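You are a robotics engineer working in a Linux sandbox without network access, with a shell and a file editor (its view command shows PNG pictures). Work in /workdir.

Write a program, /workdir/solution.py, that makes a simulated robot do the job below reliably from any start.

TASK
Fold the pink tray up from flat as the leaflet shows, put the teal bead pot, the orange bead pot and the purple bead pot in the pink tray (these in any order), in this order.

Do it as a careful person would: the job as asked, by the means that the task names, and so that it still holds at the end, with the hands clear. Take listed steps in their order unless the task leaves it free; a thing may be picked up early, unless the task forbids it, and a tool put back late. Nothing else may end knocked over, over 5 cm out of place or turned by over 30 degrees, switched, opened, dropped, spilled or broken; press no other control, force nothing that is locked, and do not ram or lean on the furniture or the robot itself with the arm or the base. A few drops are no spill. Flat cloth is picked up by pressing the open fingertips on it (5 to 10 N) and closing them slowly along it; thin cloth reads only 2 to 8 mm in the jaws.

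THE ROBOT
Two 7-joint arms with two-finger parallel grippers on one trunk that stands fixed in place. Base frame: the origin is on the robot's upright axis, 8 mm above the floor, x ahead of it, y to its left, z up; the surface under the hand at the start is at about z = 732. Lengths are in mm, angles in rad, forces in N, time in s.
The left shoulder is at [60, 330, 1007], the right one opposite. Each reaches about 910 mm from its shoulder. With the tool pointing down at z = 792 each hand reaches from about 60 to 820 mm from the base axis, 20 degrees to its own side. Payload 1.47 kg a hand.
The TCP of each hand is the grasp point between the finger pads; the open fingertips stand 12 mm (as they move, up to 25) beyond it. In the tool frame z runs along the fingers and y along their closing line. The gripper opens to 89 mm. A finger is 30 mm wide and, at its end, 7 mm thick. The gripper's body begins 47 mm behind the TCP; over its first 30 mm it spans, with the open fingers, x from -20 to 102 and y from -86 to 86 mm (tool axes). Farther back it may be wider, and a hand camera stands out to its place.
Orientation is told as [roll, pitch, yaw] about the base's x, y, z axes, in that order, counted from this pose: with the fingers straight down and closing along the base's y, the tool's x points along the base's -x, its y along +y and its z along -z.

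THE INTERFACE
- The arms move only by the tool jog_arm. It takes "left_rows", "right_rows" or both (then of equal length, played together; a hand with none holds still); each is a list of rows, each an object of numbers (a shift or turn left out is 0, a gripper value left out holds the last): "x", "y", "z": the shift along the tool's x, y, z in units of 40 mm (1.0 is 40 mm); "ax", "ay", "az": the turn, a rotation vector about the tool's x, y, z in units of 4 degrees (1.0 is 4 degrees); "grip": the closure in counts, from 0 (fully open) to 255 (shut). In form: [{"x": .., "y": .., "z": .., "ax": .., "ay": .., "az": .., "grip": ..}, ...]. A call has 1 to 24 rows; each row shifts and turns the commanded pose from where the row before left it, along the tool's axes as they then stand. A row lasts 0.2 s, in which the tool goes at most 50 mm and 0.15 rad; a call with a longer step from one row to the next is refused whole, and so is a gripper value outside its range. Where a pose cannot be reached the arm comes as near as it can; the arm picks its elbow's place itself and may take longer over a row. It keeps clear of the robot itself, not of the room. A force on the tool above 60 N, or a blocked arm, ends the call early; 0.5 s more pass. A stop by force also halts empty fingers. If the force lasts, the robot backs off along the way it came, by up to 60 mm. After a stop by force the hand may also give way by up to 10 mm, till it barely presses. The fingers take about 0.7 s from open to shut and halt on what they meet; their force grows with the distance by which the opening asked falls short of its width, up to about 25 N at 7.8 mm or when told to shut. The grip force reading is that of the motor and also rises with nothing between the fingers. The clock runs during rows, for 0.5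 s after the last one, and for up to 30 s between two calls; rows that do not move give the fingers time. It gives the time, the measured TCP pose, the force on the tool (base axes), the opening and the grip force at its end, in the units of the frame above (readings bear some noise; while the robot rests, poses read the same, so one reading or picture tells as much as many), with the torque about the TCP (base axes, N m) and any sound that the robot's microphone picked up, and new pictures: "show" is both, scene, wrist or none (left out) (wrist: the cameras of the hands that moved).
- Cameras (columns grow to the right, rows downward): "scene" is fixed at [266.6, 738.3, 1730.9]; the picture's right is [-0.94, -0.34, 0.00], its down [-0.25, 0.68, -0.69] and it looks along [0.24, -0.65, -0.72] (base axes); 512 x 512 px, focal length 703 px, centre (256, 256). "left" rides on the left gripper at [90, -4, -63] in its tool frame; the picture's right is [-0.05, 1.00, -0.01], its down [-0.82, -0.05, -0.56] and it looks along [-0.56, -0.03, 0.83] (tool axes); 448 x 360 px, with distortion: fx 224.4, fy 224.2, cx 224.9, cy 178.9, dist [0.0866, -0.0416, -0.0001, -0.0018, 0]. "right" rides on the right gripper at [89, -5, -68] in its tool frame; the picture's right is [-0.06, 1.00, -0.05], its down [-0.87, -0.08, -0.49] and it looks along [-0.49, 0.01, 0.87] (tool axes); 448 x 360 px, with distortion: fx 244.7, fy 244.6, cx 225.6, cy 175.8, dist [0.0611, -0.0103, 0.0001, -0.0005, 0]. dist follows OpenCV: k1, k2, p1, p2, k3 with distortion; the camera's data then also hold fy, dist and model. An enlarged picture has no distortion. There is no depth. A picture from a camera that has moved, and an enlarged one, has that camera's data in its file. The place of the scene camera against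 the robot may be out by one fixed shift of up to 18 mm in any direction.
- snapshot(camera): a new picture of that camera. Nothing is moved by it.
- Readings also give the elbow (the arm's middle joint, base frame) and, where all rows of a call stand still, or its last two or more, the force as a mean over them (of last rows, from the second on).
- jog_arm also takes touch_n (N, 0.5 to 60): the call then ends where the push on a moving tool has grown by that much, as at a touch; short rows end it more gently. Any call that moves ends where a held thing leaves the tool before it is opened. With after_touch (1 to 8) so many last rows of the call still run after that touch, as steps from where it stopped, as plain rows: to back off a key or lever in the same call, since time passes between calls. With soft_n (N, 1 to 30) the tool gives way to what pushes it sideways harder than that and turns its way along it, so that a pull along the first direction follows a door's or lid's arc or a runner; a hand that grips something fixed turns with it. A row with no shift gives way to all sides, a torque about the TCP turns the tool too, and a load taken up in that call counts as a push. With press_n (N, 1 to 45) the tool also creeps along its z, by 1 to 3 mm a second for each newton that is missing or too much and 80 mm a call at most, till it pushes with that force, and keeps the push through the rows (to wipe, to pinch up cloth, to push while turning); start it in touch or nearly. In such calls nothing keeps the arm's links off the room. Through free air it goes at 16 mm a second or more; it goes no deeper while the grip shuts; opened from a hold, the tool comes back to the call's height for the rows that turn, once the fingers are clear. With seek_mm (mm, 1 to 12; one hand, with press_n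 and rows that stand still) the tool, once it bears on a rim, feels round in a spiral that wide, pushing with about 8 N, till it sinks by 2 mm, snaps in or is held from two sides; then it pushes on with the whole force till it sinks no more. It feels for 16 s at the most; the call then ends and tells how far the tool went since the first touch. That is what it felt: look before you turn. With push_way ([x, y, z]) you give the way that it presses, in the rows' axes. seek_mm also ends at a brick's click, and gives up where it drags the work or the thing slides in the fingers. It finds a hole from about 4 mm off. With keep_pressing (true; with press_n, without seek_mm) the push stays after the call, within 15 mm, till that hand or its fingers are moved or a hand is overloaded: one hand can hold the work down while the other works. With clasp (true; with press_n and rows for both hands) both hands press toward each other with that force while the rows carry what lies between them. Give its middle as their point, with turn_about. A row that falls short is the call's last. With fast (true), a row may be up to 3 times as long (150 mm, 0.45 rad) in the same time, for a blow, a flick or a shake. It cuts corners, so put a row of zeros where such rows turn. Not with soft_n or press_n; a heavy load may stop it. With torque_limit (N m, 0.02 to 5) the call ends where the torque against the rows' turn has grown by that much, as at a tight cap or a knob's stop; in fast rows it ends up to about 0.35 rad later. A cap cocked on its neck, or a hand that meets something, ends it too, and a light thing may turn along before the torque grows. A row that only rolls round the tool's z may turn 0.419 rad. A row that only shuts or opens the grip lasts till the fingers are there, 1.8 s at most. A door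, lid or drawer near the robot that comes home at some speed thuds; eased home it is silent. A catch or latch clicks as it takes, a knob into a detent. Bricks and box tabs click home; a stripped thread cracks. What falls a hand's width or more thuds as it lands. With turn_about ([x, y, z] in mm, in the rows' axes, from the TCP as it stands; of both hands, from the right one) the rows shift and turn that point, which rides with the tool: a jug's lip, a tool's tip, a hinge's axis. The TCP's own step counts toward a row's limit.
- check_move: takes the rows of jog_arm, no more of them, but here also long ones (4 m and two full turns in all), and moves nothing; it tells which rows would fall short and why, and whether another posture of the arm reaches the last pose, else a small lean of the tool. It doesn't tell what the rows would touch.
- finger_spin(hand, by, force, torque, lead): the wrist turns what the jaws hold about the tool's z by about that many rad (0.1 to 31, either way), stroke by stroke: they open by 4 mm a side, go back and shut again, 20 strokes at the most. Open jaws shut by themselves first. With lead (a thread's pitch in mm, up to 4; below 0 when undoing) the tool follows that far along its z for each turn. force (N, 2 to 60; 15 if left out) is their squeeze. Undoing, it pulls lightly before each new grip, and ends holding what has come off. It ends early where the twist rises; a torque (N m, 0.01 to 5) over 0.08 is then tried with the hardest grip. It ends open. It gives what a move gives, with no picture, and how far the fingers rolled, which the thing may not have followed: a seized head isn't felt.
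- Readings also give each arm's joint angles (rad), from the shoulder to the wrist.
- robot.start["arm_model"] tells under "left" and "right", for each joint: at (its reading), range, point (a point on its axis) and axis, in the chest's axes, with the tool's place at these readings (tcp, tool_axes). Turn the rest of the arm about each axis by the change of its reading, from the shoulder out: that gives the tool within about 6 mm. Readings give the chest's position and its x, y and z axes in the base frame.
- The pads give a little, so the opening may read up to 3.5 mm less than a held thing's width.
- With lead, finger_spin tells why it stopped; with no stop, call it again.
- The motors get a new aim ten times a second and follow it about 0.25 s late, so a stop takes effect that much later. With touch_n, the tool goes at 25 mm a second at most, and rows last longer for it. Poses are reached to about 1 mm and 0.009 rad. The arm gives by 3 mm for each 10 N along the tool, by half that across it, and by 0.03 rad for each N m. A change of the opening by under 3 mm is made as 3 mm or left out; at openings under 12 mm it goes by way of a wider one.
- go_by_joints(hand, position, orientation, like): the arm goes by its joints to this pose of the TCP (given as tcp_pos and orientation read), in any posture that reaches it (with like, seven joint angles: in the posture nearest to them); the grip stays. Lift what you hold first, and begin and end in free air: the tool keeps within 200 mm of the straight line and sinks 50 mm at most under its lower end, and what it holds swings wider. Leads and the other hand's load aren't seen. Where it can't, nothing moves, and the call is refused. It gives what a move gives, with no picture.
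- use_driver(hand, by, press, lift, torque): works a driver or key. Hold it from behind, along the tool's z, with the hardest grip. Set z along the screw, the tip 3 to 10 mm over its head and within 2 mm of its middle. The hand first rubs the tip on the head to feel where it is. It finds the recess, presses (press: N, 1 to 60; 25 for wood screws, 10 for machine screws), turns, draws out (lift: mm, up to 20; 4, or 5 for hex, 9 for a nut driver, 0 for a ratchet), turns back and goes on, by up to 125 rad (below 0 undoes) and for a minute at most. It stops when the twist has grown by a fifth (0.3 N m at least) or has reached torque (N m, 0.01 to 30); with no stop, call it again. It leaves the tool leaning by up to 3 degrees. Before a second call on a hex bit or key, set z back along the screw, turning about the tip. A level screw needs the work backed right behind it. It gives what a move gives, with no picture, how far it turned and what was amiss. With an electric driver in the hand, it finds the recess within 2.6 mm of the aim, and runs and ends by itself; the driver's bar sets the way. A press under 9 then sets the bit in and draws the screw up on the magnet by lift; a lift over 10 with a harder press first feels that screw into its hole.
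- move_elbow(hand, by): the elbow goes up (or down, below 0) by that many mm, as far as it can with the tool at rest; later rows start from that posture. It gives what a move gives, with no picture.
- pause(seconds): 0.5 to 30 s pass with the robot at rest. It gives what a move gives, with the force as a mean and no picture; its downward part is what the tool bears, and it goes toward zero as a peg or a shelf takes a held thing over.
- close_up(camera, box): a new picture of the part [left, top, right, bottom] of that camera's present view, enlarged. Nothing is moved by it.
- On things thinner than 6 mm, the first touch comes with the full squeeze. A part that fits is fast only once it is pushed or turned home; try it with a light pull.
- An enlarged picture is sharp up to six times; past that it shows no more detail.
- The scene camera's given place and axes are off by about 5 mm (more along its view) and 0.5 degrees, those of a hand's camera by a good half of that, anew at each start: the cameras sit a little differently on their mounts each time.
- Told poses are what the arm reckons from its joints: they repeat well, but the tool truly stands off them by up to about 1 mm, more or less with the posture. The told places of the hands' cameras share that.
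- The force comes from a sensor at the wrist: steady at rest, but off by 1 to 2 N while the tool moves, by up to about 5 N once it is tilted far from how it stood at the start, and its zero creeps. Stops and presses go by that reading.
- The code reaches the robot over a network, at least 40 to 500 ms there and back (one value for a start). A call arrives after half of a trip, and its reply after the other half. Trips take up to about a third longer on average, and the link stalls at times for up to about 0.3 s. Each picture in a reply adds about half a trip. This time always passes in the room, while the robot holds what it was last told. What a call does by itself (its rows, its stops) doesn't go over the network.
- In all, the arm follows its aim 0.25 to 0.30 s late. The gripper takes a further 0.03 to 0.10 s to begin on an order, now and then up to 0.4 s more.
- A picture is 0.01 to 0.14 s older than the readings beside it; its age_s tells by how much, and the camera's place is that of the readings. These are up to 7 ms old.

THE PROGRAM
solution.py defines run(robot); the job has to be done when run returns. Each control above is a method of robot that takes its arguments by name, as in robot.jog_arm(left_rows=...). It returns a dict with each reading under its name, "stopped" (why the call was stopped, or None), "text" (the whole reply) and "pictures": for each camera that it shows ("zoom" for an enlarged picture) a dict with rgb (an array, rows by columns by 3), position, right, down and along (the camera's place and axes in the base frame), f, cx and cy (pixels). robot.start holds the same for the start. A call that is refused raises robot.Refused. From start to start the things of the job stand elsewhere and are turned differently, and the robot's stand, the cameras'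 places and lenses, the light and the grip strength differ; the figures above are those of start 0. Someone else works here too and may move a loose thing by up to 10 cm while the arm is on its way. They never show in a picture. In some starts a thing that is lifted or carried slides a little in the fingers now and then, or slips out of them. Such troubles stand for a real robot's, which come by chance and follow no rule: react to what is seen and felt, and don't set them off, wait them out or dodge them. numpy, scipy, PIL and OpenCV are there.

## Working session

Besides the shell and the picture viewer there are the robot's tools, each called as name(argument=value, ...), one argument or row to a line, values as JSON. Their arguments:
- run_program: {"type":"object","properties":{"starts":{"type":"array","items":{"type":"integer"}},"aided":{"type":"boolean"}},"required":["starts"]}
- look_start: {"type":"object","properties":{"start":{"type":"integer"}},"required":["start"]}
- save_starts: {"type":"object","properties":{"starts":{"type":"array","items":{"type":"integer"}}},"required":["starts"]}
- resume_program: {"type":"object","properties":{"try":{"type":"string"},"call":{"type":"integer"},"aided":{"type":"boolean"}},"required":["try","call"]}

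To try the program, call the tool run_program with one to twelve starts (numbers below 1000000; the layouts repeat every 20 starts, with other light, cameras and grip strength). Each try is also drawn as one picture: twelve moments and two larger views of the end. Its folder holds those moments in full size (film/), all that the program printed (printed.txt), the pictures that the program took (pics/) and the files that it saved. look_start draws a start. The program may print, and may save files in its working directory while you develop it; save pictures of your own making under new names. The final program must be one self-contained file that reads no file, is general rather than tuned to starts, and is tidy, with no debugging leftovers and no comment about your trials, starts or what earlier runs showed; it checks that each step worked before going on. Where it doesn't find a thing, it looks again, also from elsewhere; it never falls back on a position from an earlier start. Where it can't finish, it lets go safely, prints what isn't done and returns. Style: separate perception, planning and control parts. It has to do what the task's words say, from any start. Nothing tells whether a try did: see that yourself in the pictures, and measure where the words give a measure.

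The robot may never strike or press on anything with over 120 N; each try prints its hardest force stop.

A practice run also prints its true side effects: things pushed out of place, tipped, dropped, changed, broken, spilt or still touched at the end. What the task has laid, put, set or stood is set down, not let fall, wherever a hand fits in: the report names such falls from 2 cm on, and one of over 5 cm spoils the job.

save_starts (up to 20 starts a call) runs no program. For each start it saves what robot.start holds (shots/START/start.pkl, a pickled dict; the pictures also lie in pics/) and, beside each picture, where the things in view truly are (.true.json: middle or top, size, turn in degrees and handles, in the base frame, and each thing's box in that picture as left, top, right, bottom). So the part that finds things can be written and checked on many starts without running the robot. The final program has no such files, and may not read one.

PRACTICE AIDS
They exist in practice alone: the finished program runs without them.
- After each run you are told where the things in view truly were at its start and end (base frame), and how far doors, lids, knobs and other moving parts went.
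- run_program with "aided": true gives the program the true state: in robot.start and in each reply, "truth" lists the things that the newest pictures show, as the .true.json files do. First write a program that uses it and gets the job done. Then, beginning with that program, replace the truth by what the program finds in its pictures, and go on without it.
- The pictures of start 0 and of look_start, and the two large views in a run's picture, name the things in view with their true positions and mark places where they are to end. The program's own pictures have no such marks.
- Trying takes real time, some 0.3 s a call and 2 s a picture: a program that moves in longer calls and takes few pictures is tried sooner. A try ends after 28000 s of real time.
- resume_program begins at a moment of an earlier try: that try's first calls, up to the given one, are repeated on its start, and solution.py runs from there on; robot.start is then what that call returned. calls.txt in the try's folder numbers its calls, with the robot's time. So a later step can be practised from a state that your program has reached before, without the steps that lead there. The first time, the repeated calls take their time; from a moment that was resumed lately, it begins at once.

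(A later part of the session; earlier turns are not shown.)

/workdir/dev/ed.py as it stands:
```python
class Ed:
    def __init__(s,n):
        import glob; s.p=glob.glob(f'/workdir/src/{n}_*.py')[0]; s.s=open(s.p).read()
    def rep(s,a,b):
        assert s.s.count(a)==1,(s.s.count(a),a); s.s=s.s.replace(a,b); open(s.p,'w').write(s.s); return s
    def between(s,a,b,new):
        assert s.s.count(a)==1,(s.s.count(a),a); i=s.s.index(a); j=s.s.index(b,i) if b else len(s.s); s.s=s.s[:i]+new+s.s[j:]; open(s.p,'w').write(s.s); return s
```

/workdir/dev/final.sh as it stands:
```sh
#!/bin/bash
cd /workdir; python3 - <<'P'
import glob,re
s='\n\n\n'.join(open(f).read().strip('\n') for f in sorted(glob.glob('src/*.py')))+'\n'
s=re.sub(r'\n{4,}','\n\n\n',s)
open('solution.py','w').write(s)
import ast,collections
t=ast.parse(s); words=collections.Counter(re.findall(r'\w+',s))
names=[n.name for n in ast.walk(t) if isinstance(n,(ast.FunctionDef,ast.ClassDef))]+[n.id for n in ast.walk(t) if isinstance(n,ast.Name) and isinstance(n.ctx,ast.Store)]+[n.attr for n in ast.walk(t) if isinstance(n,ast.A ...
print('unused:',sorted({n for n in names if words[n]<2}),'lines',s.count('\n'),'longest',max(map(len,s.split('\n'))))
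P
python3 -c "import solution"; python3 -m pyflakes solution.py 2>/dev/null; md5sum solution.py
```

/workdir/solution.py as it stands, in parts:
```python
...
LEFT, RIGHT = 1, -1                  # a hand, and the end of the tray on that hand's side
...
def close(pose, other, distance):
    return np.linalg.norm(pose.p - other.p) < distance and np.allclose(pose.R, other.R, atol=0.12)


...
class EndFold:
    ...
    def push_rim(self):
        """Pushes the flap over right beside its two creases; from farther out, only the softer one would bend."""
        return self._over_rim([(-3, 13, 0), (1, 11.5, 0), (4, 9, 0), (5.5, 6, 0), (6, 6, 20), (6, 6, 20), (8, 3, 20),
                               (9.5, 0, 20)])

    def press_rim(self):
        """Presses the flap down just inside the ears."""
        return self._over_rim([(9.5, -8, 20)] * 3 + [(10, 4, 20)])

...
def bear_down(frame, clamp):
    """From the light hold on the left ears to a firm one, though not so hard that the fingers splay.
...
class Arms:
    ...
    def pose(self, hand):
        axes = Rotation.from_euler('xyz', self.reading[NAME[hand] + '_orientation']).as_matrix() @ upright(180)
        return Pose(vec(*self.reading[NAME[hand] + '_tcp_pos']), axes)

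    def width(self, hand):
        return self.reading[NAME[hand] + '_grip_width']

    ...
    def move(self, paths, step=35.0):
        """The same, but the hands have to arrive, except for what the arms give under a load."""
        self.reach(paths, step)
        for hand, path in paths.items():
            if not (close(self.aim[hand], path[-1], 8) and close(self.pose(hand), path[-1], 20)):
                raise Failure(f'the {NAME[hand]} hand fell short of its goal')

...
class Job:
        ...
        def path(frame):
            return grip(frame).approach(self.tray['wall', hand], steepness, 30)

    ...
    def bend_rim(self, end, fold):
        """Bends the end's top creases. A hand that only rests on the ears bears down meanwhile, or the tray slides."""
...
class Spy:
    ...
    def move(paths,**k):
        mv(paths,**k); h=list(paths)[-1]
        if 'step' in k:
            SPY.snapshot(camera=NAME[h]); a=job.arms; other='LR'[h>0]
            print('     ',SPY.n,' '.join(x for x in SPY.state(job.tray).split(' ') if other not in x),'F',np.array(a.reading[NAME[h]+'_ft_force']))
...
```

run_program(
  starts=[636,701,703,711,716,722,724,728],
  aided=true,
)

```text
start 636: the program ran to its end; ended at 675 s after 398 calls; force stops 0; side effects: none; picture: runs/092_start636/film.png
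truly, at the start (base frame, mm): pink tray middle [614.0, 21.0, 741.0], turned -115.0 degrees; bead pot middle [545.0, -324.0, 769.0], turned -20.0 degrees; pink tray inside top [618.0, 19.0, 742.0], turned -115.0 degrees; bead pot middle [523.0, -244.0, 770.0], turned 79.0 degrees; bead pot middle [531.0, -166.0, 771.0], turned -35.0 degrees; pink tray front wall middle [540.0, 55.0, 741.0], turned to 0.0 degrees (shut 90.0, open 0.0); pink tray left front ear middle [591.0, 162.0, 741.0], turned to 0.0 degrees (shut 90.0, open 0.0); pink tray right front ear middle [492.0, -54.0, 741.0], turned to 0.0 degrees (shut 90.0, open 0.0); pot board middle [536.0, -242.0, 747.0], turned 4.0 degrees; pink tray left outer wall middle [664.0, 129.0, 741.0], turned to -0.0 degrees (shut 90.0, open 0.0); pink tray right inner wall middle [543.0, -133.0, 741.0], turned to 0.0 degrees (shut 90.0, open 0.0); pink tray left wall top middle [674.0, 152.0, 741.0], turned to 0.0 degrees (shut 90.0, open 0.0); pink tray right wall top middle [554.0, -110.0, 741.0], turned to -0.0 degrees (shut 90.0, open 0.0); pink tray right outer wall middle [564.0, -87.0, 741.0], turned to -0.0 degrees (shut 90.0, open 0.0); pink tray left inner wall middle [685.0, 174.0, 741.0], turned to 0.0 degrees (shut 90.0, open 0.0); pink tray back wall middle [688.0, -13.0, 741.0], turned to -0.0 degrees (shut 90.0, open 0.0)
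truly, at the end (base frame, mm): pink tray middle [516.0, 118.0, 741.0], turned -91.0 degrees; bead pot middle [515.0, 65.0, 759.0], turned -18.0 degrees; pink tray inside top [520.0, 118.0, 742.0], turned -91.0 degrees; bead pot middle [516.0, 118.0, 759.0], turned 81.0 degrees; bead pot middle [516.0, 172.0, 759.0], turned -34.0 degrees; pink tray right wall top middle [514.0, 24.0, 787.0], turned to 88.7 degrees (shut 90.0, open 0.0); pink tray left wall top middle [517.0, 212.0, 787.0], turned to 88.5 degrees (shut 90.0, open 0.0); pink tray right outer wall middle [514.0, 22.0, 764.0], turned to 89.4 degrees (shut 90.0, open 0.0); pink tray right inner wall middle [514.0, 26.0, 765.0], turned to 91.8 degrees (shut 90.0, open 0.0); pink tray left outer wall middle [517.0, 214.0, 764.0], turned to 89.4 degrees (shut 90.0, open 0.0); pink tray left inner wall middle [517.0, 209.0, 765.0], turned to 90.5 degrees (shut 90.0, open 0.0); pink tray right front ear middle [481.0, 25.0, 763.0], turned to 89.5 degrees (shut 90.0, open 0.0); pink tray right back ear middle [548.0, 24.0, 763.0], turned to 89.5 degrees (shut 90.0, open 0.0); pink tray left front ear middle [484.0, 212.0, 763.0], turned to 89.5 degrees (shut 90.0, open 0.0); pink tray left back ear middle [551.0, 211.0, 763.0], turned to 89.5 degrees (shut 90.0, open 0.0); pink tray front wall middle [457.0, 119.0, 764.0], turned to 89.3 degrees (shut 90.0, open 0.0)
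truly, parts that move: pink tray front wall turns from 90 (shut) to 0 (open) degrees: 0 at the start, 0 to 135.6 on the way, 89.3 at the end; pink tray left front ear turns from 90 (shut) to 0 (open) degrees: 0 at the start, -0.1 to 115.5 on the way, 89.5 at the end; pink tray right front ear turns from 90 (shut) to 0 (open) degrees: 0 at the start, -0.1 to 121.3 on the way, 89.5 at the end; pink tray left outer wall turns from 90 (shut) to 0 (open) degrees: -0 at the start, -0 to 90.5 on the way, 89.4 at the end; pink tray right inner wall turns from 90 (shut) to 0 (open) degrees: 0 at the start, 0 to 107.1 on the way, 91.8 at the end; pink tray left wall top turns from 90 (shut) to 0 (open) degrees: 0 at the start, 0 to 100.6 on the way, 88.5 at the end; pink tray right wall top turns from 90 (shut) to 0 (open) degrees: -0 at the start, -0 to 99.7 on the way, 88.7 at the end; pink tray right outer wall turns from 90 (shut) to 0 (open) degrees: -0 at the start, -0 to 90.5 on the way, 89.4 at the end

start 701: the program ran to its end; ended at 738 s after 423 calls; force stops 0; side effects: none; picture: runs/092_start701/film.png
truly, at the start (base frame, mm): pink tray middle [429.0, 90.0, 742.0], turned -109.0 degrees; bead pot middle [452.0, -106.0, 771.0], turned 94.0 degrees; pink tray inside top [433.0, 89.0, 743.0], turned -109.0 degrees; bead pot middle [434.0, -187.0, 771.0], turned 171.0 degrees; bead pot middle [454.0, -258.0, 770.0], turned -139.0 degrees; pot board middle [448.0, -185.0, 748.0], turned -177.0 degrees; pink tray left outer wall middle [469.0, 202.0, 742.0], turned to -0.0 degrees (shut 90.0, open 0.0); pink tray left front ear middle [393.0, 229.0, 742.0], turned to -0.0 degrees (shut 90.0, open 0.0); pink tray left wall top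 middle [477.0, 226.0, 742.0], turned to 0.0 degrees (shut 90.0, open 0.0); pink tray front wall middle [352.0, 117.0, 742.0], turned to -0.0 degrees (shut 90.0, open 0.0); pink tray left inner wall middle [485.0, 249.0, 742.0], turned to 0.0 degrees (shut 90.0, open 0.0); wire jig plate middle [654.0, -205.0, 749.0], turned -38.0 degrees; pink tray left back ear middle [544.0, 175.0, 742.0], turned to 0.0 degrees (shut 90.0, open 0.0); gift tray leaflet middle [671.0, 170.0, 874.0], turned -95.0 degrees; pink tray back wall middle [506.0, 63.0, 742.0], turned to -0.0 degrees (shut 90.0, open 0.0); pink tray right back ear middle [465.0, -49.0, 742.0], turned to -0.0 degrees (shut 90.0, open 0.0)
truly, at the end (base frame, mm): pink tray middle [385.0, 171.0, 742.0], turned -90.0 degrees; bead pot middle [385.0, 225.0, 759.0], turned 93.0 degrees; pink tray inside top [389.0, 171.0, 743.0], turned -90.0 degrees; bead pot middle [385.0, 171.0, 759.0], turned 170.0 degrees; bead pot middle [385.0, 117.0, 759.0], turned -140.0 degrees; pink tray right wall top middle [385.0, 77.0, 788.0], turned to 88.8 degrees (shut 90.0, open 0.0); pink tray left wall top middle [386.0, 265.0, 788.0], turned to 90.1 degrees (shut 90.0, open 0.0); pink tray right outer wall middle [385.0, 75.0, 765.0], turned to 89.4 degrees (shut 90.0, open 0.0); pink tray left outer wall middle [386.0, 267.0, 765.0], turned to 89.4 degrees (shut 90.0, open 0.0); pink tray right inner wall middle [385.0, 80.0, 766.0], turned to 91.8 degrees (shut 90.0, open 0.0); pink tray left inner wall middle [386.0, 262.0, 766.0], turned to 89.0 degrees (shut 90.0, open 0.0); pink tray right front ear middle [351.0, 78.0, 764.0], turned to 89.5 degrees (shut 90.0, open 0.0); pink tray left back ear middle [419.0,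 264.0, 764.0], turned to 89.5 degrees (shut 90.0, open 0.0); pink tray left front ear middle [353.0, 265.0, 764.0], turned to 89.5 degrees (shut 90.0, open 0.0); pink tray right back ear middle [418.0, 77.0, 764.0], turned to 89.5 degrees (shut 90.0, open 0.0); pink tray front wall middle [327.0, 171.0, 765.0], turned to 89.2 degrees (shut 90.0, open 0.0)
truly, parts that move: pink tray left outer wall turns from 90 (shut) to 0 (open) degrees: -0 at the start, -0 to 90.6 on the way, 89.4 at the end; pink tray left front ear turns from 90 (shut) to 0 (open) degrees: -0 at the start, -0.1 to 119 on the way, 89.5 at the end; pink tray left wall top turns from 90 (shut) to 0 (open) degrees: 0 at the start, 0 to 101.3 on the way, 90.1 at the end; pink tray front wall turns from 90 (shut) to 0 (open) degrees: -0 at the start, -0 to 135.6 on the way, 89.2 at the end; pink tray left inner wall turns from 90 (shut) to 0 (open) degrees: 0 at the start, 0 to 104.6 on the way, 89 at the end; pink tray left back ear turns from 90 (shut) to 0 (open) degrees: 0 at the start, -0.3 to 119.3 on the way, 89.5 at the end; pink tray back wall turns from 90 (shut) to 0 (open) degrees: -0 at the start, -0 to 136.6 on the way, 89.2 at the end; pink tray right back ear turns from 90 (shut) to 0 (open) degrees: -0 at the start, -0.2 to 121.3 on the way, 89.5 at the end

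start 703: the program ran to its end; ended at 758 s after 365 calls; force stops 0; side effects: none; picture: runs/092_start703/film.png
truly, at the start (base frame, mm): pink tray middle [485.0, 144.0, 744.0], turned -62.0 degrees; bead pot middle [470.0, -168.0, 774.0], turned 100.0 degrees; pink tray inside top [489.0, 146.0, 745.0], turned -62.0 degrees; bead pot middle [539.0, -216.0, 774.0], turned -63.0 degrees; bead pot middle [612.0, -247.0, 774.0], turned -69.0 degrees; pink tray front wall middle [413.0, 105.0, 744.0], turned to -0.0 degrees (shut 90.0, open 0.0); pink tray back wall middle [557.0, 182.0, 744.0], turned to -0.0 degrees (shut 90.0, open 0.0); pink tray left outer wall middle [429.0, 249.0, 744.0], turned to 0.0 degrees (shut 90.0, open 0.0); pink tray left wall top middle [418.0, 271.0, 744.0], turned to -0.0 degrees (shut 90.0, open 0.0); pink tray left front ear middle [359.0, 211.0, 744.0], turned to -0.0 degrees (shut 90.0, open 0.0); pink tray left back ear middle [500.0, 286.0, 744.0], turned to 0.0 degrees (shut 90.0, open 0.0); pot board middle [535.0, -203.0, 749.0], turned -125.0 degrees; pink tray right outer wall middle [541.0, 39.0, 744.0], turned to 0.0 degrees (shut 90.0, open 0.0); pink tray left inner wall middle [406.0, 293.0, 744.0], turned to -0.0 degrees (shut 90.0, open 0.0); pink tray right front ear middle [471.0, 1.0, 744.0], turned to -0.0 degrees (shut 90.0, open 0.0); pink tray right back ear middle [612.0, 76.0, 744.0], turned to 0.0 degrees (shut 90.0, open 0.0)
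truly, at the end (base frame, mm): pink tray middle [471.0, 148.0, 744.0], turned -87.0 degrees; bead pot middle [465.0, 201.0, 764.0], turned 103.0 degrees; pink tray inside top [475.0, 148.0, 745.0], turned -87.0 degrees; bead pot middle [471.0, 148.0, 764.0], turned -75.0 degrees; bead pot middle [471.0, 93.0, 764.0], turned -66.0 degrees; pink tray right wall top middle [476.0, 54.0, 790.0], turned to 89.8 degrees (shut 90.0, open 0.0); pink tray left wall top middle [467.0, 242.0, 790.0], turned to 88.5 degrees (shut 90.0, open 0.0); pink tray right outer wall middle [476.0, 52.0, 768.0], turned to 89.4 degrees (shut 90.0, open 0.0); pink tray right inner wall middle [476.0, 57.0, 768.0], turned to 90.7 degrees (shut 90.0, open 0.0); pink tray left outer wall middle [467.0, 244.0, 768.0], turned to 89.4 degrees (shut 90.0, open 0.0); pink tray left inner wall middle [467.0, 239.0, 768.0], turned to 90.6 degrees (shut 90.0, open 0.0); pink tray right front ear middle [443.0, 53.0, 766.0], turned to 89.5 degrees (shut 90.0, open 0.0); pink tray right back ear middle [509.0, 56.0, 766.0], turned to 89.5 degrees (shut 90.0, open 0.0); pink tray left front ear middle [434.0, 240.0, 766.0], turned to 89.5 degrees (shut 90.0, open 0.0); pink tray left back ear middle [500.0, 243.0, 766.0], turned to 89.5 degrees (shut 90.0, open 0.0); pink tray front wall middle [413.0, 145.0, 767.0], turned to 90.6 degrees (shut 90.0, open 0.0)
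truly, parts that move: pink tray front wall turns from 90 (shut) to 0 (open) degrees: -0 at the start, -0 to 135.8 on the way, 90.6 at the end; pink tray back wall turns from 90 (shut) to 0 (open) degrees: -0 at the start, -0 to 136.5 on the way, 90.5 at the end; pink tray left outer wall turns from 90 (shut) to 0 (open) degrees: 0 at the start, 0 to 90.6 on the way, 89.4 at the end; pink tray left wall top turns from 90 (shut) to 0 (open) degrees: -0 at the start, -0 to 96.1 on the way, 88.5 at the end; pink tray left front ear turns from 90 (shut) to 0 (open) degrees: -0 at the start, -0.1 to 119.8 on the way, 89.5 at the end; pink tray left back ear turns from 90 (shut) to 0 (open) degrees: 0 at the start, -0.2 to 119.2 on the way, 89.5 at the end; pink tray right outer wall turns from 90 (shut) to 0 (open) degrees: 0 at the start, 0 to 90.5 on the way, 89.4 at the end; pink tray left inner wall turns from 90 (shut) to 0 (open) degrees: -0 at the start, -0 to 107.4 on the way, 90.6 at the end

start 711: the program ran to its end; ended at 612 s after 366 calls; force stops 0; side effects: none; picture: runs/092_start711/film.png
truly, at the start (base frame, mm): pink tray middle [445.0, 198.0, 733.0], turned -85.0 degrees; bead pot middle [393.0, -86.0, 763.0], turned -40.0 degrees; pink tray inside top [449.0, 198.0, 734.0], turned -85.0 degrees; bead pot middle [446.0, -138.0, 763.0], turned 85.0 degrees; bead pot middle [517.0, -174.0, 763.0], turned 85.0 degrees; bottle of distilled water middle [572.0, -363.0, 827.0], turned 2.0 degrees; wire jig plate middle [730.0, -187.0, 740.0], turned -131.0 degrees; pink tray left outer wall middle [435.0, 317.0, 733.0], turned to 0.0 degrees (shut 90.0, open 0.0); pot board middle [453.0, -138.0, 738.0], turned -127.0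 degrees; pink tray left wall top middle [432.0, 342.0, 733.0], turned to -0.0 degrees (shut 90.0, open 0.0); pink tray left back ear middle [514.0, 323.0, 733.0], turned to 0.0 degrees (shut 90.0, open 0.0); pink tray left inner wall middle [430.0, 367.0, 733.0], turned to -0.0 degrees (shut 90.0, open 0.0); pink tray left front ear middle [355.0, 309.0, 733.0], turned to -0.0 degrees (shut 90.0, open 0.0); pink tray back wall middle [526.0, 205.0, 733.0], turned to -0.0 degrees (shut 90.0, open 0.0); pink tray front wall middle [364.0, 191.0, 733.0], turned to -0.0 degrees (shut 90.0, open 0.0); gift tray leaflet middle [719.0, 204.0, 864.0], turned -82.0 degrees
truly, at the end (base frame, mm): pink tray middle [420.0, 193.0, 733.0], turned -89.0 degrees; bead pot middle [420.0, 249.0, 752.0], turned -54.0 degrees; pink tray inside top [424.0, 193.0, 734.0], turned -89.0 degrees; bead pot middle [419.0, 195.0, 752.0], turned 71.0 degrees; bead pot middle [420.0, 140.0, 752.0], turned 85.0 degrees; pink tray right wall top middle [421.0, 99.0, 779.0], turned to 89.4 degrees (shut 90.0, open 0.0); pink tray left wall top middle [419.0, 287.0, 779.0], turned to 89.3 degrees (shut 90.0, open 0.0); pink tray right outer wall middle [421.0, 97.0, 756.0], turned to 89.5 degrees (shut 90.0, open 0.0); pink tray right inner wall middle [421.0, 101.0, 756.0], turned to 91.1 degrees (shut 90.0, open 0.0); pink tray left outer wall middle [419.0, 289.0, 756.0], turned to 89.4 degrees (shut 90.0, open 0.0); pink tray left inner wall middle [419.0, 284.0, 756.0], turned to 89.8 degrees (shut 90.0, open 0.0); pink tray right back ear middle [454.0, 100.0, 754.0], turned to 89.5 degrees (shut 90.0, open 0.0); pink tray right front ear middle [388.0, 99.0, 754.0], turned to 89.5 degrees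 (shut 90.0, open 0.0); pink tray left front ear middle [386.0, 286.0, 754.0], turned to 89.5 degrees (shut 90.0, open 0.0); pink tray left back ear middle [451.0, 287.0, 754.0], turned to 89.5 degrees (shut 90.0, open 0.0); pink tray back wall middle [478.0, 194.0, 756.0], turned to 90.6 degrees (shut 90.0, open 0.0)
truly, parts that move: pink tray left outer wall turns from 90 (shut) to 0 (open) degrees: 0 at the start, 0 to 90.6 on the way, 89.4 at the end; pink tray left wall top turns from 90 (shut) to 0 (open) degrees: -0 at the start, -0 to 101.9 on the way, 89.3 at the end; pink tray left back ear turns from 90 (shut) to 0 (open) degrees: 0 at the start, -0.2 to 119.7 on the way, 89.5 at the end; pink tray left inner wall turns from 90 (shut) to 0 (open) degrees: -0 at the start, -0 to 106.4 on the way, 89.8 at the end; pink tray left front ear turns from 90 (shut) to 0 (open) degrees: -0 at the start, -0.2 to 118.9 on the way, 89.5 at the end; pink tray back wall turns from 90 (shut) to 0 (open) degrees: -0 at the start, -0 to 136.6 on the way, 90.6 at the end; pink tray front wall turns from 90 (shut) to 0 (open) degrees: -0 at the start, -0 to 136 on the way, 90.7 at the end; pink tray right outer wall turns from 90 (shut) to 0 (open) degrees: 0 at the start, 0 to 90.6 on the way, 89.5 at the end

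start 716: the program ran to its end; ended at 850 s after 425 calls; force stops 0; side effects: none; picture: runs/092_start716/film.png
truly, at the start (base frame, mm): pink tray middle [614.0, 21.0, 741.0], turned -115.0 degrees; bead pot middle [545.0, -324.0, 769.0], turned -20.0 degrees; pink tray inside top [617.0, 19.0, 742.0], turned -115.0 degrees; bead pot middle [523.0, -244.0, 770.0], turned 79.0 degrees; bead pot middle [531.0, -166.0, 771.0], turned -35.0 degrees; pot board middle [536.0, -242.0, 747.0], turned 4.0 degrees; pink tray front wall middle [540.0, 55.0, 741.0], turned to 0.0 degrees (shut 90.0, open 0.0); pink tray right inner wall middle [543.0, -133.0, 741.0], turned to 0.1 degrees (shut 90.0, open 0.0); pink tray right front ear middle [492.0, -54.0, 741.0], turned to 0.0 degrees (shut 90.0, open 0.0); pink tray left front ear middle [591.0, 162.0, 741.0], turned to 0.0 degrees (shut 90.0, open 0.0); pink tray right wall top middle [554.0, -110.0, 741.0], turned to -0.1 degrees (shut 90.0, open 0.0); pink tray right outer wall middle [564.0, -87.0, 741.0], turned to -0.0 degrees (shut 90.0, open 0.0); pink tray right back ear middle [637.0, -121.0, 741.0], turned to 0.0 degrees (shut 90.0, open 0.0); pink tray left outer wall middle [664.0, 129.0, 741.0], turned to -0.0 degrees (shut 90.0, open 0.0); bottle of distilled water middle [754.0, -441.0, 836.0], turned 56.0 degrees; pink tray left wall top middle [674.0, 152.0, 741.0], turned to 0.0 degrees (shut 90.0, open 0.0)
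truly, at the end (base frame, mm): pink tray middle [498.0, 118.0, 741.0], turned -90.0 degrees; bead pot middle [494.0, 63.0, 759.0], turned -22.0 degrees; pink tray inside top [502.0, 118.0, 742.0], turned -90.0 degrees; bead pot middle [495.0, 118.0, 759.0], turned 81.0 degrees; bead pot middle [495.0, 172.0, 759.0], turned -33.0 degrees; pink tray left wall top middle [497.0, 212.0, 787.0], turned to 89.0 degrees (shut 90.0, open 0.0); pink tray right wall top middle [499.0, 25.0, 787.0], turned to 88.7 degrees (shut 90.0, open 0.0); pink tray left outer wall middle [497.0, 214.0, 764.0], turned to 89.4 degrees (shut 90.0, open 0.0); pink tray right outer wall middle [499.0, 22.0, 764.0], turned to 89.4 degrees (shut 90.0, open 0.0); pink tray left inner wall middle [497.0, 209.0, 765.0], turned to 90.1 degrees (shut 90.0, open 0.0); pink tray right inner wall middle [499.0, 27.0, 765.0], turned to 91.8 degrees (shut 90.0, open 0.0); pink tray left front ear middle [464.0, 212.0, 763.0], turned to 89.5 degrees (shut 90.0, open 0.0); pink tray right front ear middle [465.0, 25.0, 763.0], turned to 89.5 degrees (shut 90.0, open 0.0); pink tray right back ear middle [532.0, 25.0, 763.0], turned to 89.5 degrees (shut 90.0, open 0.0); pink tray left back ear middle [530.0, 212.0, 763.0], turned to 89.5 degrees (shut 90.0, open 0.0); pink tray front wall middle [439.0, 118.0, 764.0], turned to 89.3 degrees (shut 90.0, open 0.0)
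truly, parts that move: pink tray front wall turns from 90 (shut) to 0 (open) degrees: 0 at the start, 0 to 136 on the way, 89.3 at the end; pink tray right inner wall turns from 90 (shut) to 0 (open) degrees: 0.1 at the start, 0 to 106.3 on the way, 91.8 at the end; pink tray right front ear turns from 90 (shut) to 0 (open) degrees: 0 at the start, -0.1 to 120.1 on the way, 89.5 at the end; pink tray left front ear turns from 90 (shut) to 0 (open) degrees: 0 at the start, -0.2 to 120.3 on the way, 89.5 at the end; pink tray right wall top turns from 90 (shut) to 0 (open) degrees: -0.1 at the start, -0.1 to 100 on the way, 88.7 at the end; pink tray right outer wall turns from 90 (shut) to 0 (open) degrees: -0 at the start, -0 to 90.5 on the way, 89.4 at the end; pink tray right back ear turns from 90 (shut) to 0 (open) degrees: 0 at the start, -0.2 to 120.3 on the way, 89.5 at the end; pink tray left outer wall turns from 90 (shut) to 0 (open) degrees: -0 at the start, -0 to 90.6 on the way, 89.4 at the end

start 722: the program ran to its end; ended at 616 s after 368 calls; force stops 0; side effects: none; picture: runs/092_start722/film.png
truly, at the start (base frame, mm): pink tray middle [557.0, 156.0, 750.0], turned 160.0 degrees; bead pot middle [685.0, -247.0, 777.0], turned -78.0 degrees; pink tray inside top [556.0, 153.0, 751.0], turned 160.0 degrees; bead pot middle [595.0, -190.0, 777.0], turned -43.0 degrees; bead pot middle [525.0, -144.0, 777.0], turned -179.0 degrees; pink tray right back ear middle [418.0, 122.0, 750.0], turned to -0.0 degrees (shut 90.0, open 0.0); pink tray right outer wall middle [446.0, 197.0, 750.0], turned to 0.0 degrees (shut 90.0, open 0.0); pink tray right wall top middle [422.0, 206.0, 750.0], turned to -0.0 degrees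 (shut 90.0, open 0.0); pink tray right inner wall middle [398.0, 215.0, 750.0], turned to -0.0 degrees (shut 90.0, open 0.0); pink tray back wall middle [529.0, 80.0, 750.0], turned to -0.0 degrees (shut 90.0, open 0.0); pink tray right front ear middle [473.0, 272.0, 750.0], turned to -0.0 degrees (shut 90.0, open 0.0); pink tray front wall middle [585.0, 233.0, 750.0], turned to -0.0 degrees (shut 90.0, open 0.0); pink tray left back ear middle [641.0, 40.0, 750.0], turned to 0.0 degrees (shut 90.0, open 0.0); pink tray left outer wall middle [669.0, 116.0, 750.0], turned to 0.0 degrees (shut 90.0, open 0.0); bottle of distilled water middle [519.0, -413.0, 844.0], turned 41.0 degrees; pink tray left wall top middle [693.0, 107.0, 750.0], turned to -0.0 degrees (shut 90.0, open 0.0)
truly, at the end (base frame, mm): pink tray middle [471.0, 136.0, 750.0], turned 92.0 degrees; bead pot middle [471.0, 82.0, 767.0], turned -77.0 degrees; pink tray inside top [467.0, 136.0, 751.0], turned 92.0 degrees; bead pot middle [471.0, 136.0, 767.0], turned -41.0 degrees; bead pot middle [470.0, 191.0, 767.0], turned -176.0 degrees; pink tray right wall top middle [468.0, 230.0, 796.0], turned to 89.2 degrees (shut 90.0, open 0.0); pink tray left wall top middle [475.0, 43.0, 796.0], turned to 89.5 degrees (shut 90.0, open 0.0); pink tray right outer wall middle [468.0, 232.0, 773.0], turned to 89.4 degrees (shut 90.0, open 0.0); pink tray left outer wall middle [475.0, 40.0, 773.0], turned to 89.5 degrees (shut 90.0, open 0.0); pink tray right inner wall middle [468.0, 227.0, 773.0], turned to 89.9 degrees (shut 90.0, open 0.0); pink tray left inner wall middle [475.0, 45.0, 773.0], turned to 91.1 degrees (shut 90.0, open 0.0); pink tray right back ear middle [435.0, 229.0, 771.0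], turned to 89.5 degrees (shut 90.0, open 0.0); pink tray right front ear middle [501.0, 231.0, 771.0], turned to 89.5 degrees (shut 90.0, open 0.0); pink tray left back ear middle [442.0, 42.0, 771.0], turned to 89.5 degrees (shut 90.0, open 0.0); pink tray left front ear middle [508.0, 44.0, 771.0], turned to 89.5 degrees (shut 90.0, open 0.0); pink tray back wall middle [413.0, 134.0, 773.0], turned to 89.9 degrees (shut 90.0, open 0.0)
truly, parts that move: pink tray right back ear turns from 90 (shut) to 0 (open) degrees: -0 at the start, -0.2 to 118.3 on the way, 89.5 at the end; pink tray right outer wall turns from 90 (shut) to 0 (open) degrees: 0 at the start, 0 to 90.6 on the way, 89.4 at the end; pink tray right wall top turns from 90 (shut) to 0 (open) degrees: -0 at the start, -0 to 103.6 on the way, 89.2 at the end; pink tray right inner wall turns from 90 (shut) to 0 (open) degrees: -0 at the start, -0 to 106 on the way, 89.9 at the end; pink tray back wall turns from 90 (shut) to 0 (open) degrees: -0 at the start, -0 to 135.5 on the way, 89.9 at the end; pink tray right front ear turns from 90 (shut) to 0 (open) degrees: -0 at the start, -0.2 to 118.4 on the way, 89.5 at the end; pink tray front wall turns from 90 (shut) to 0 (open) degrees: -0 at the start, -0 to 136.1 on the way, 90.6 at the end; pink tray left back ear turns from 90 (shut) to 0 (open) degrees: 0 at the start, -0.1 to 121.8 on the way, 89.5 at the end

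start 724: the program ran to its end; ended at 716 s after 365 calls; force stops 0; side effects: none; picture: runs/092_start724/film.png
truly, at the start (base frame, mm): pink tray middle [485.0, 154.0, 743.0], turned -90.0 degrees; bead pot middle [376.0, -142.0, 773.0], turned -54.0 degrees; pink tray inside top [489.0, 154.0, 744.0], turned -90.0 degrees; bead pot middle [452.0, -140.0, 773.0], turned -89.0 degrees; bead pot middle [544.0, -145.0, 773.0], turned -119.0 degrees; pink tray front wall middle [403.0, 154.0, 743.0], turned to -0.0 degrees (shut 90.0, open 0.0); pink tray left front ear middle [404.0, 273.0, 743.0], turned to -0.0 degrees (shut 90.0, open 0.0); pink tray left outer wall middle [484.0, 273.0, 743.0], turned to 0.0 degrees (shut 90.0, open 0.0); pink tray right front ear middle [405.0, 35.0, 743.0], turned to -0.0 degrees (shut 90.0, open 0.0); pink tray back wall middle [566.0, 154.0, 743.0], turned to -0.0 degrees (shut 90.0, open 0.0); pink tray right outer wall middle [485.0, 35.0, 743.0], turned to 0.0 degrees (shut 90.0, open 0.0); pot board middle [456.0, -133.0, 748.0], turned -90.0 degrees; pink tray left wall top middle [484.0, 298.0, 743.0], turned to -0.0 degrees (shut 90.0, open 0.0); pink tray right wall top middle [485.0, 10.0, 743.0], turned to -0.0 degrees (shut 90.0, open 0.0); pink tray left inner wall middle [484.0, 323.0, 743.0], turned to -0.0 degrees (shut 90.0, open 0.0); pink tray left back ear middle [564.0, 273.0, 743.0], turned to 0.0 degrees (shut 90.0, open 0.0)
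truly, at the end (base frame, mm): pink tray middle [436.0, 160.0, 743.0], turned -89.0 degrees; bead pot middle [438.0, 161.0, 763.0], turned -53.0 degrees; pink tray inside top [440.0, 160.0, 744.0], turned -89.0 degrees; bead pot middle [434.0, 214.0, 763.0], turned -133.0 degrees; bead pot middle [437.0, 108.0, 763.0], turned -118.0 degrees; pink tray left wall top middle [435.0, 254.0, 789.0], turned to 88.5 degrees (shut 90.0, open 0.0); pink tray right wall top middle [438.0, 66.0, 789.0], turned to 89.2 degrees (shut 90.0, open 0.0); pink tray left outer wall middle [435.0, 256.0, 767.0], turned to 89.4 degrees (shut 90.0, open 0.0); pink tray right outer wall middle [438.0, 64.0, 767.0], turned to 89.4 degrees (shut 90.0, open 0.0); pink tray left inner wall middle [435.0, 251.0, 767.0], turned to 90.6 degrees (shut 90.0, open 0.0); pink tray right inner wall middle [438.0, 69.0, 767.0], turned to 91.3 degrees (shut 90.0, open 0.0); pink tray left back ear middle [468.0, 254.0, 765.0], turned to 89.5 degrees (shut 90.0, open 0.0); pink tray left front ear middle [402.0, 253.0, 765.0], turned to 89.5 degrees (shut 90.0, open 0.0); pink tray right back ear middle [471.0, 67.0, 765.0], turned to 89.5 degrees (shut 90.0, open 0.0); pink tray right front ear middle [405.0, 66.0, 765.0], turned to 89.5 degrees (shut 90.0, open 0.0); pink tray back wall middle [495.0, 161.0, 766.0], turned to 89.3 degrees (shut 90.0, open 0.0)
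truly, parts that move: pink tray front wall turns from 90 (shut) to 0 (open) degrees: -0 at the start, -0 to 135.6 on the way, 90.2 at the end; pink tray left front ear turns from 90 (shut) to 0 (open) degrees: -0 at the start, -0.2 to 118.1 on the way, 89.5 at the end; pink tray left outer wall turns from 90 (shut) to 0 (open) degrees: 0 at the start, 0 to 90.6 on the way, 89.4 at the end; pink tray right front ear turns from 90 (shut) to 0 (open) degrees: -0 at the start, -0 to 120.7 on the way, 89.5 at the end; pink tray back wall turns from 90 (shut) to 0 (open) degrees: -0 at the start, -0 to 136.3 on the way, 89.3 at the end; pink tray right outer wall turns from 90 (shut) to 0 (open) degrees: 0 at the start, 0 to 90.6 on the way, 89.4 at the end; pink tray left wall top turns from 90 (shut) to 0 (open) degrees: -0 at the start, -0 to 101.5 on the way, 88.5 at the end; pink tray right wall top turns from 90 (shut) to 0 (open) degrees: -0 at the start, -0 to 104.2 on the way, 89.2 at the end

start 728: the program ran to its end; ended at 617 s after 370 calls; force stops 0; side effects: none; picture: runs/092_start728/film.png
truly, at the start (base frame, mm): pink tray middle [440.0, 89.0, 743.0], turned -105.0 degrees; bead pot middle [417.0, -173.0, 773.0], turned -101.0 degrees; pink tray inside top [444.0, 88.0, 744.0], turned -105.0 degrees; bead pot middle [421.0, -241.0, 773.0], turned -143.0 degrees; bead pot middle [405.0, -318.0, 773.0], turned 119.0 degrees; bottle of distilled water middle [536.0, -508.0, 838.0], turned 179.0 degrees; pot board middle [409.0, -246.0, 749.0], turned -179.0 degrees; pink tray front wall middle [361.0, 110.0, 743.0], turned to -0.0 degrees (shut 90.0, open 0.0); pink tray right front ear middle [332.0, -5.0, 743.0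], turned to -0.0 degrees (shut 90.0, open 0.0); pink tray right outer wall middle [409.0, -26.0, 743.0], turned to 0.0 degrees (shut 90.0, open 0.0); pink tray right wall top middle [403.0, -50.0, 743.0], turned to -0.0 degrees (shut 90.0, open 0.0); pink tray back wall middle [519.0, 68.0, 743.0], turned to -0.0 degrees (shut 90.0, open 0.0); pink tray right inner wall middle [397.0, -74.0, 743.0], turned to -0.0 degrees (shut 90.0, open 0.0); wire jig plate middle [720.0, -299.0, 750.0], turned -124.0 degrees; pink tray right back ear middle [487.0, -46.0, 743.0], turned to -0.0 degrees (shut 90.0, open 0.0); pink tray left front ear middle [394.0, 225.0, 743.0], turned to -0.0 degrees (shut 90.0, open 0.0)
truly, at the end (base frame, mm): pink tray middle [421.0, 130.0, 743.0], turned -88.0 degrees; bead pot middle [420.0, 185.0, 763.0], turned -99.0 degrees; pink tray inside top [425.0, 131.0, 744.0], turned -88.0 degrees; bead pot middle [421.0, 132.0, 763.0], turned -141.0 degrees; bead pot middle [423.0, 77.0, 763.0], turned 121.0 degrees; pink tray left wall top middle [418.0, 224.0, 790.0], turned to 88.8 degrees (shut 90.0, open 0.0); pink tray right wall top middle [424.0, 37.0, 789.0], turned to 93.5 degrees (shut 90.0, open 0.0); pink tray left outer wall middle [418.0, 226.0, 767.0], turned to 89.4 degrees (shut 90.0, open 0.0); pink tray right outer wall middle [424.0, 35.0, 767.0], turned to 89.5 degrees (shut 90.0, open 0.0); pink tray left inner wall middle [418.0, 221.0, 767.0], turned to 90.3 degrees (shut 90.0, open 0.0); pink tray right inner wall middle [424.0, 39.0, 767.0], turned to 87.1 degrees (shut 90.0, open 0.0); pink tray left front ear middle [385.0, 223.0, 765.0], turned to 89.5 degrees (shut 90.0, open 0.0); pink tray left back ear middle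 [451.0, 225.0, 765.0], turned to 89.5 degrees (shut 90.0, open 0.0); pink tray right back ear middle [457.0, 38.0, 765.0], turned to 89.5 degrees (shut 90.0, open 0.0); pink tray right front ear middle [391.0, 36.0, 765.0], turned to 89.5 degrees (shut 90.0, open 0.0); pink tray front wall middle [363.0, 129.0, 767.0], turned to 90.8 degrees (shut 90.0, open 0.0)
truly, parts that move: pink tray front wall turns from 90 (shut) to 0 (open) degrees: -0 at the start, -0 to 135.7 on the way, 90.8 at the end; pink tray right front ear turns from 90 (shut) to 0 (open) degrees: -0 at the start, -0.1 to 119 on the way, 89.5 at the end; pink tray right outer wall turns from 90 (shut) to 0 (open) degrees: 0 at the start, 0 to 90.6 on the way, 89.5 at the end; pink tray right wall top turns from 90 (shut) to 0 (open) degrees: -0 at the start, -0 to 98.8 on the way, 93.5 at the end; pink tray back wall turns from 90 (shut) to 0 (open) degrees: -0 at the start, -0 to 136.5 on the way, 89.3 at the end; pink tray right inner wall turns from 90 (shut) to 0 (open) degrees: -0 at the start, -0 to 107.7 on the way, 87.1 at the end; pink tray right back ear turns from 90 (shut) to 0 (open) degrees: -0 at the start, -0.3 to 119.6 on the way, 89.5 at the end; pink tray left front ear turns from 90 (shut) to 0 (open) degrees: -0 at the start, -0.2 to 118.4 on the way, 89.5 at the end
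```

```bash
cd /workdir && for d in runs/092_*; do echo "== $d"; grep -A1 "close_end" $d/printed.txt | grep see | sed 's/.*\] 0.9/ /; s/.*\] 1.0/ /' | cut -c1-110; grep "FIRM\|SLID\|ROLLED\|FAILED\|Stopped\|The tray is\|stand_pot" $d/printed.txt | cut -c1-150; done
```

```text
== runs/092_start636
 9 oR37 | err[-0.2 -1.  -0.1] efL85 efR81 enL81 enR82 oL33 oR36 wf86 wn87
 9 oL28 | err[-0.8  1.1 -0. ] efL80 efR90 enL80 enR90 iR92 oL27 oR90 tR88 wf87 wn87
   FIRM [-3.2, 3.0, 14.1] 85.1
   270 SLID err[-0.2 -1.  -0.1] efL89 efR90 enL85 enR90 iR4 oL28 oR90 tR74 wf90 wn88 FL [-0.2, -0.2, 4.5]
   271 ROLLED [-0.1  1.9  4.1] 16.1
   300 ROLLED [ 0.9 -2.   3.7] 16.1
The tray is folded and the three pots are in it.
== runs/092_start701
 9 oR27 | err[-0.6 -2.1 -0.4] efL94 efR76 enL81 enR78 oL33 wf86 wn87
 9 oL31 | err[-0.9 -1.6 -0.8] efL81 efR90 enL83 enR90 iR92 oR90 tR89 wf87 wn88
   FIRM [-2.3, 2.4, 18.1] 84.4
   296 SLID err[-1.6 -3.1 -0.4] efL97 efR90 enL87 enR90 iR3 oL32 oR89 tR64 wf90 FL [-0.8, -1.9, 7.6]
   297 ROLLED [1.1 4.2 5.3] 15.2
   325 ROLLED [ 1.7 -1.4  4.5] 16.0
The tray is folded and the three pots are in it.
== runs/092_start703
 0 oR36 | err[-1.3 -1.4  0.8] efL85 efR81 enL82 enR82 oL33 wf86 wn87
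 8 oL28 | err[-0.7 -1.5 -0.2] efL87 efR90 enL87 enR90 iR91 oR90 tR90 wf91 wn91
   FIRM [-4.1, 3.1, 15.3] 84.5
   238 SLID err[-1.3 -1.4  0.8] efL91 efR90 enL84 enR90 iR3 oL28 oR90 tR68 wf91 FL [-1.1, 0.1, 6.2]
   239 ROLLED [0.8 3.3 5.7] 15.6
   267 ROLLED [ 2.  -0.5  4. ] 15.1
The tray is folded and the three pots are in it.
== runs/092_start711
 9 oR38 | err[-0.  -0.1 -0.4] efL83 efR81 enL82 enR82 oL36 wf86 wn87
 7 oL29 | err[ 0.8 -1.6 -0.2] efL87 efR90 enL88 enR90 iR91 oR90 tR89 wf91 wn91
   FIRM [-3.2, 2.8, 17.8] 84.0
   238 SLID err[ 1.  -0.1 -0.4] efL84 efR90 enL85 enR90 iR4 oL33 oR90 tR73 wf88 FL [0.3, 0.7, 7.0]
   240 ROLLED [1.1 5.2 6.7] 15.6
   268 ROLLED [ 2.4 -0.9  5. ] 16.0
The tray is folded and the three pots are in it.
== runs/092_start716
 9 oR36 | err[-1.1 -2.8  0.2] efL87 efR77 enL82 enR82 oL34 wf84 wn87
 8 oL29 | err[-3.7 -1.3 -0.7] efL86 efR90 enL84 enR90 iR92 oR90 tR89 wf90 wn89
   FIRM [-4.3, 2.3, 14.9] 84.2
   298 SLID err[-1.1 -2.8  0.2] efL87 efR90 enL83 enR90 iR3 oL29 oR90 tR66 wf89 FL [-0.6, 0.3, 6.3]
   299 ROLLED [-0.7  4.4  5.6] 15.2
   327 ROLLED [ 1.  -0.1  3. ] 16.5
The tray is folded and the three pots are in it.
== runs/092_start722
 8 oR37 | err[-1.4 -0.2  0.2] efL88 efR80 enL83 enR83 oL35 wf85 wn88
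 5 oL31 | err[-0.9 -3.1 -0.1] efL87 efR90 enL86 enR90 iR91 oR90 tR89 wf91 wn90
   FIRM [-3.9, 2.5, 15.3] 84.4
   241 SLID err[-2.4 -1.2  0.2] efL91 efR90 enL86 enR90 iR3 oL34 oR90 tR65 wf90 wn90 FL [-0.3, 0.0, 5.9]
   242 ROLLED [1.1 2.9 6.4] 15.2
   270 ROLLED [ 1.9 -0.2  6.6] 15.9
The tray is folded and the three pots are in it.
== runs/092_start724
 9 oR33 | err[ 1.1 -1.2 -0.4] efL94 efR80 enL82 enR81 oL38 wf86 wn87
 7 oL35 | err[ 1.2 -0.6 -0.1] efL83 efR90 enL87 enR90 iR92 oR90 tR89 wf88 wn90
   FIRM [-2.8, 2.1, 16.7] 84.4
   238 SLID err[ 2.1 -1.2 -0.4] efL96 efR90 enL88 enR90 iR4 oL35 oR90 tR65 wf89 FL [0.1, -1.4, 6.0]
   239 ROLLED [1.5 2.4 7.8] 15.2
   267 ROLLED [ 1.4 -1.2  5.2] 15.6
The tray is folded and the three pots are in it.
== runs/092_start728
 8 oR37 | err[ 0.3  0.3 -0.2] efL91 efR81 enL83 enR83 oL35 wf86 wn88
 9 oL32 | err[ 1.5 -0.6  0.2] efL82 efR90 enL88 enR90 iR87 oR90 tR94 wf87 wn91
   FIRM [-2.5, 2.8, 16.3] 83.5
   239 SLID err[ 0.3 -0.7 -0.2] efL94 efR90 enL88 enR90 iR3 oL32 oR90 tR67 wf90 FL [0.3, -0.6, 6.3]
   240 ROLLED [1.1 3.4 7. ] 14.9
   272 ROLLED [ 1.3 -1.2  4. ] 15.6
The tray is folded and the three pots are in it.
```

```bash
cd /workdir && python3 - <<'P'
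import sys; sys.path.insert(0,'dev')
from ed import Ed
Ed('d').rep("(3, 8.5))]","(3, 7.5))]")
g=Ed('g')
g.rep("            if close(self.arms.pose(end), path[-1], 11):\n","            if self.arms.width(end) < path[-1].width + 8:\n")
g.between("    def bend_rim(self, end, fold):","    def roll_down",'''    def bend_rim(self, end, fold):
        """Bends the end's top creases. While the left hand only rests on the ears, it bears down for the push."""
        if end == RIGHT:
            firm = bear_down(self.tray.frame, self.arms.aim[LEFT])
            self.arms.move({LEFT: firm}, step=2)
            self.arms.move({end: fold.push_rim()}, step=4)
            self.arms.move({LEFT: firm[::-1]}, step=3)
        else:
            self.arms.move({end: fold.push_rim()}, step=4)
        self.arms.move({end: fold.press_rim()}, step=4)

''')
P
dev/final.sh && cp solution.py dev/solution_093.py && cp -r src dev/src_093 && diff dev/solution_079.py solution.py
```

```text
unused: ['__getitem__', 'run'] lines 1747 longest 120
e34f3ad0e9b518dd4b942349f4dfbff3  solution.py
824,827c824
<     def bend_rim(self):
<         """Pushes right beside the two top creases; from farther out, only the softer one would bend."""
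<         steps = [(-3, 13, 0), (1, 11.5, 0), (4, 9, 0), (5.5, 6, 0), (6, 6, 20), (6, 6, 20), (8, 3, 20), (9.5, 0, 20),
<                  (9.5, -8, 20), (9.5, -8, 20), (9.5, -8, 20), (10, 4, 20)]
---
>     def _over_rim(self, steps):
829a827,835
>     def push_rim(self):
>         """Pushes the flap over right beside its two creases; from farther out, only the softer one would bend."""
>         return self._over_rim([(-3, 13, 0), (1, 11.5, 0), (4, 9, 0), (5.5, 6, 0), (6, 6, 20), (6, 6, 20), (8, 3, 20),
>                                (9.5, 0, 20)])
> 
>     def press_rim(self):
>         """Presses the flap down just inside the ears."""
>         return self._over_rim([(9.5, -8, 20)] * 3 + [(10, 4, 20)])
> 
860a867,875
> def bear_down(frame, clamp):
>     """From the light hold on the left ears to a firm one, though not so hard that the fingers splay.
> 
>     The ears are drawn in first, or they would press the end flap down.
>     """
>     return [clamp._replace(p=clamp.p + rot_z(frame.yaw) @ vec(0, -draw, -depth))
>             for draw, depth in ((0, 0), (3, 1), (3, 7.5))]
> 
> 
1468,1477c1483,1504
<     def roll_end(self, end, sprung):
<         """Rolls the end over its ears and squeezes its tabs to their slots; gives how far it then stands out."""
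<         if not sprung:
<             self.expect({('outer', end): 35, ('roll', end): 0})
<             self.look([end], [('outer', end)])
<         fold = EndFold(self.tray.frame, end)
<         path = fold.gather() if sprung else fold.push_upright(self.tray['outer', end])
<         self.travel({end: path[0]})
<         self.arms.move({end: path[1:]}, step=9)
<         self.arms.move({end: fold.roll()[2:] if sprung else fold.bend_rim() + fold.roll()}, step=4)
---
>     def bend_rim(self, end, fold):
>         """Bends the end's top creases. While the left hand only rests on the ears, it bears down for the push."""
>         if end == RIGHT:
>             firm = bear_down(self.tray.frame, self.arms.aim[LEFT])
>             self.arms.move({LEFT: firm}, step=2)
>             self.arms.move({end: fold.push_rim()}, step=4)
>             self.arms.move({LEFT: firm[::-1]}, step=3)
>         else:
>             self.arms.move({end: fold.push_rim()}, step=4)
>         self.arms.move({end: fold.press_rim()}, step=4)
> 
>     def roll_down(self, end, path):
>         """Rolls the inner wall down; a finger that wedges on it goes half the way back and starts anew."""
>         for _ in range(4):
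>             self.arms.reach({end: path}, step=4)
>             if self.arms.width(end) < path[-1].width + 8:
>                 return
>             path = path[-6:]
>         raise Failure(f'the inner wall of the {NAME[end]} end does not go down')
> 
>     def squeeze_end(self, end, fold):
>         """Squeezes the rolled end at its foot, which brings its tabs over their slots."""
1486a1514,1527
> 
>     def roll_end(self, end, sprung):
>         """Rolls the end over its ears and squeezes it shut; gives how far it then stands out."""
>         if not sprung:
>             self.expect({('outer', end): 35, ('roll', end): 0})
>             self.look([end], [('outer', end)])
>         fold = EndFold(self.tray.frame, end)
>         path = fold.gather() if sprung else fold.push_upright(self.tray['outer', end])
>         self.travel({end: path[0]})
>         self.arms.move({end: path[1:]}, step=9)
>         if not sprung:
>             self.bend_rim(end, fold)
>         self.roll_down(end, fold.roll()[2:] if sprung else fold.roll())
>         self.squeeze_end(end, fold)
```

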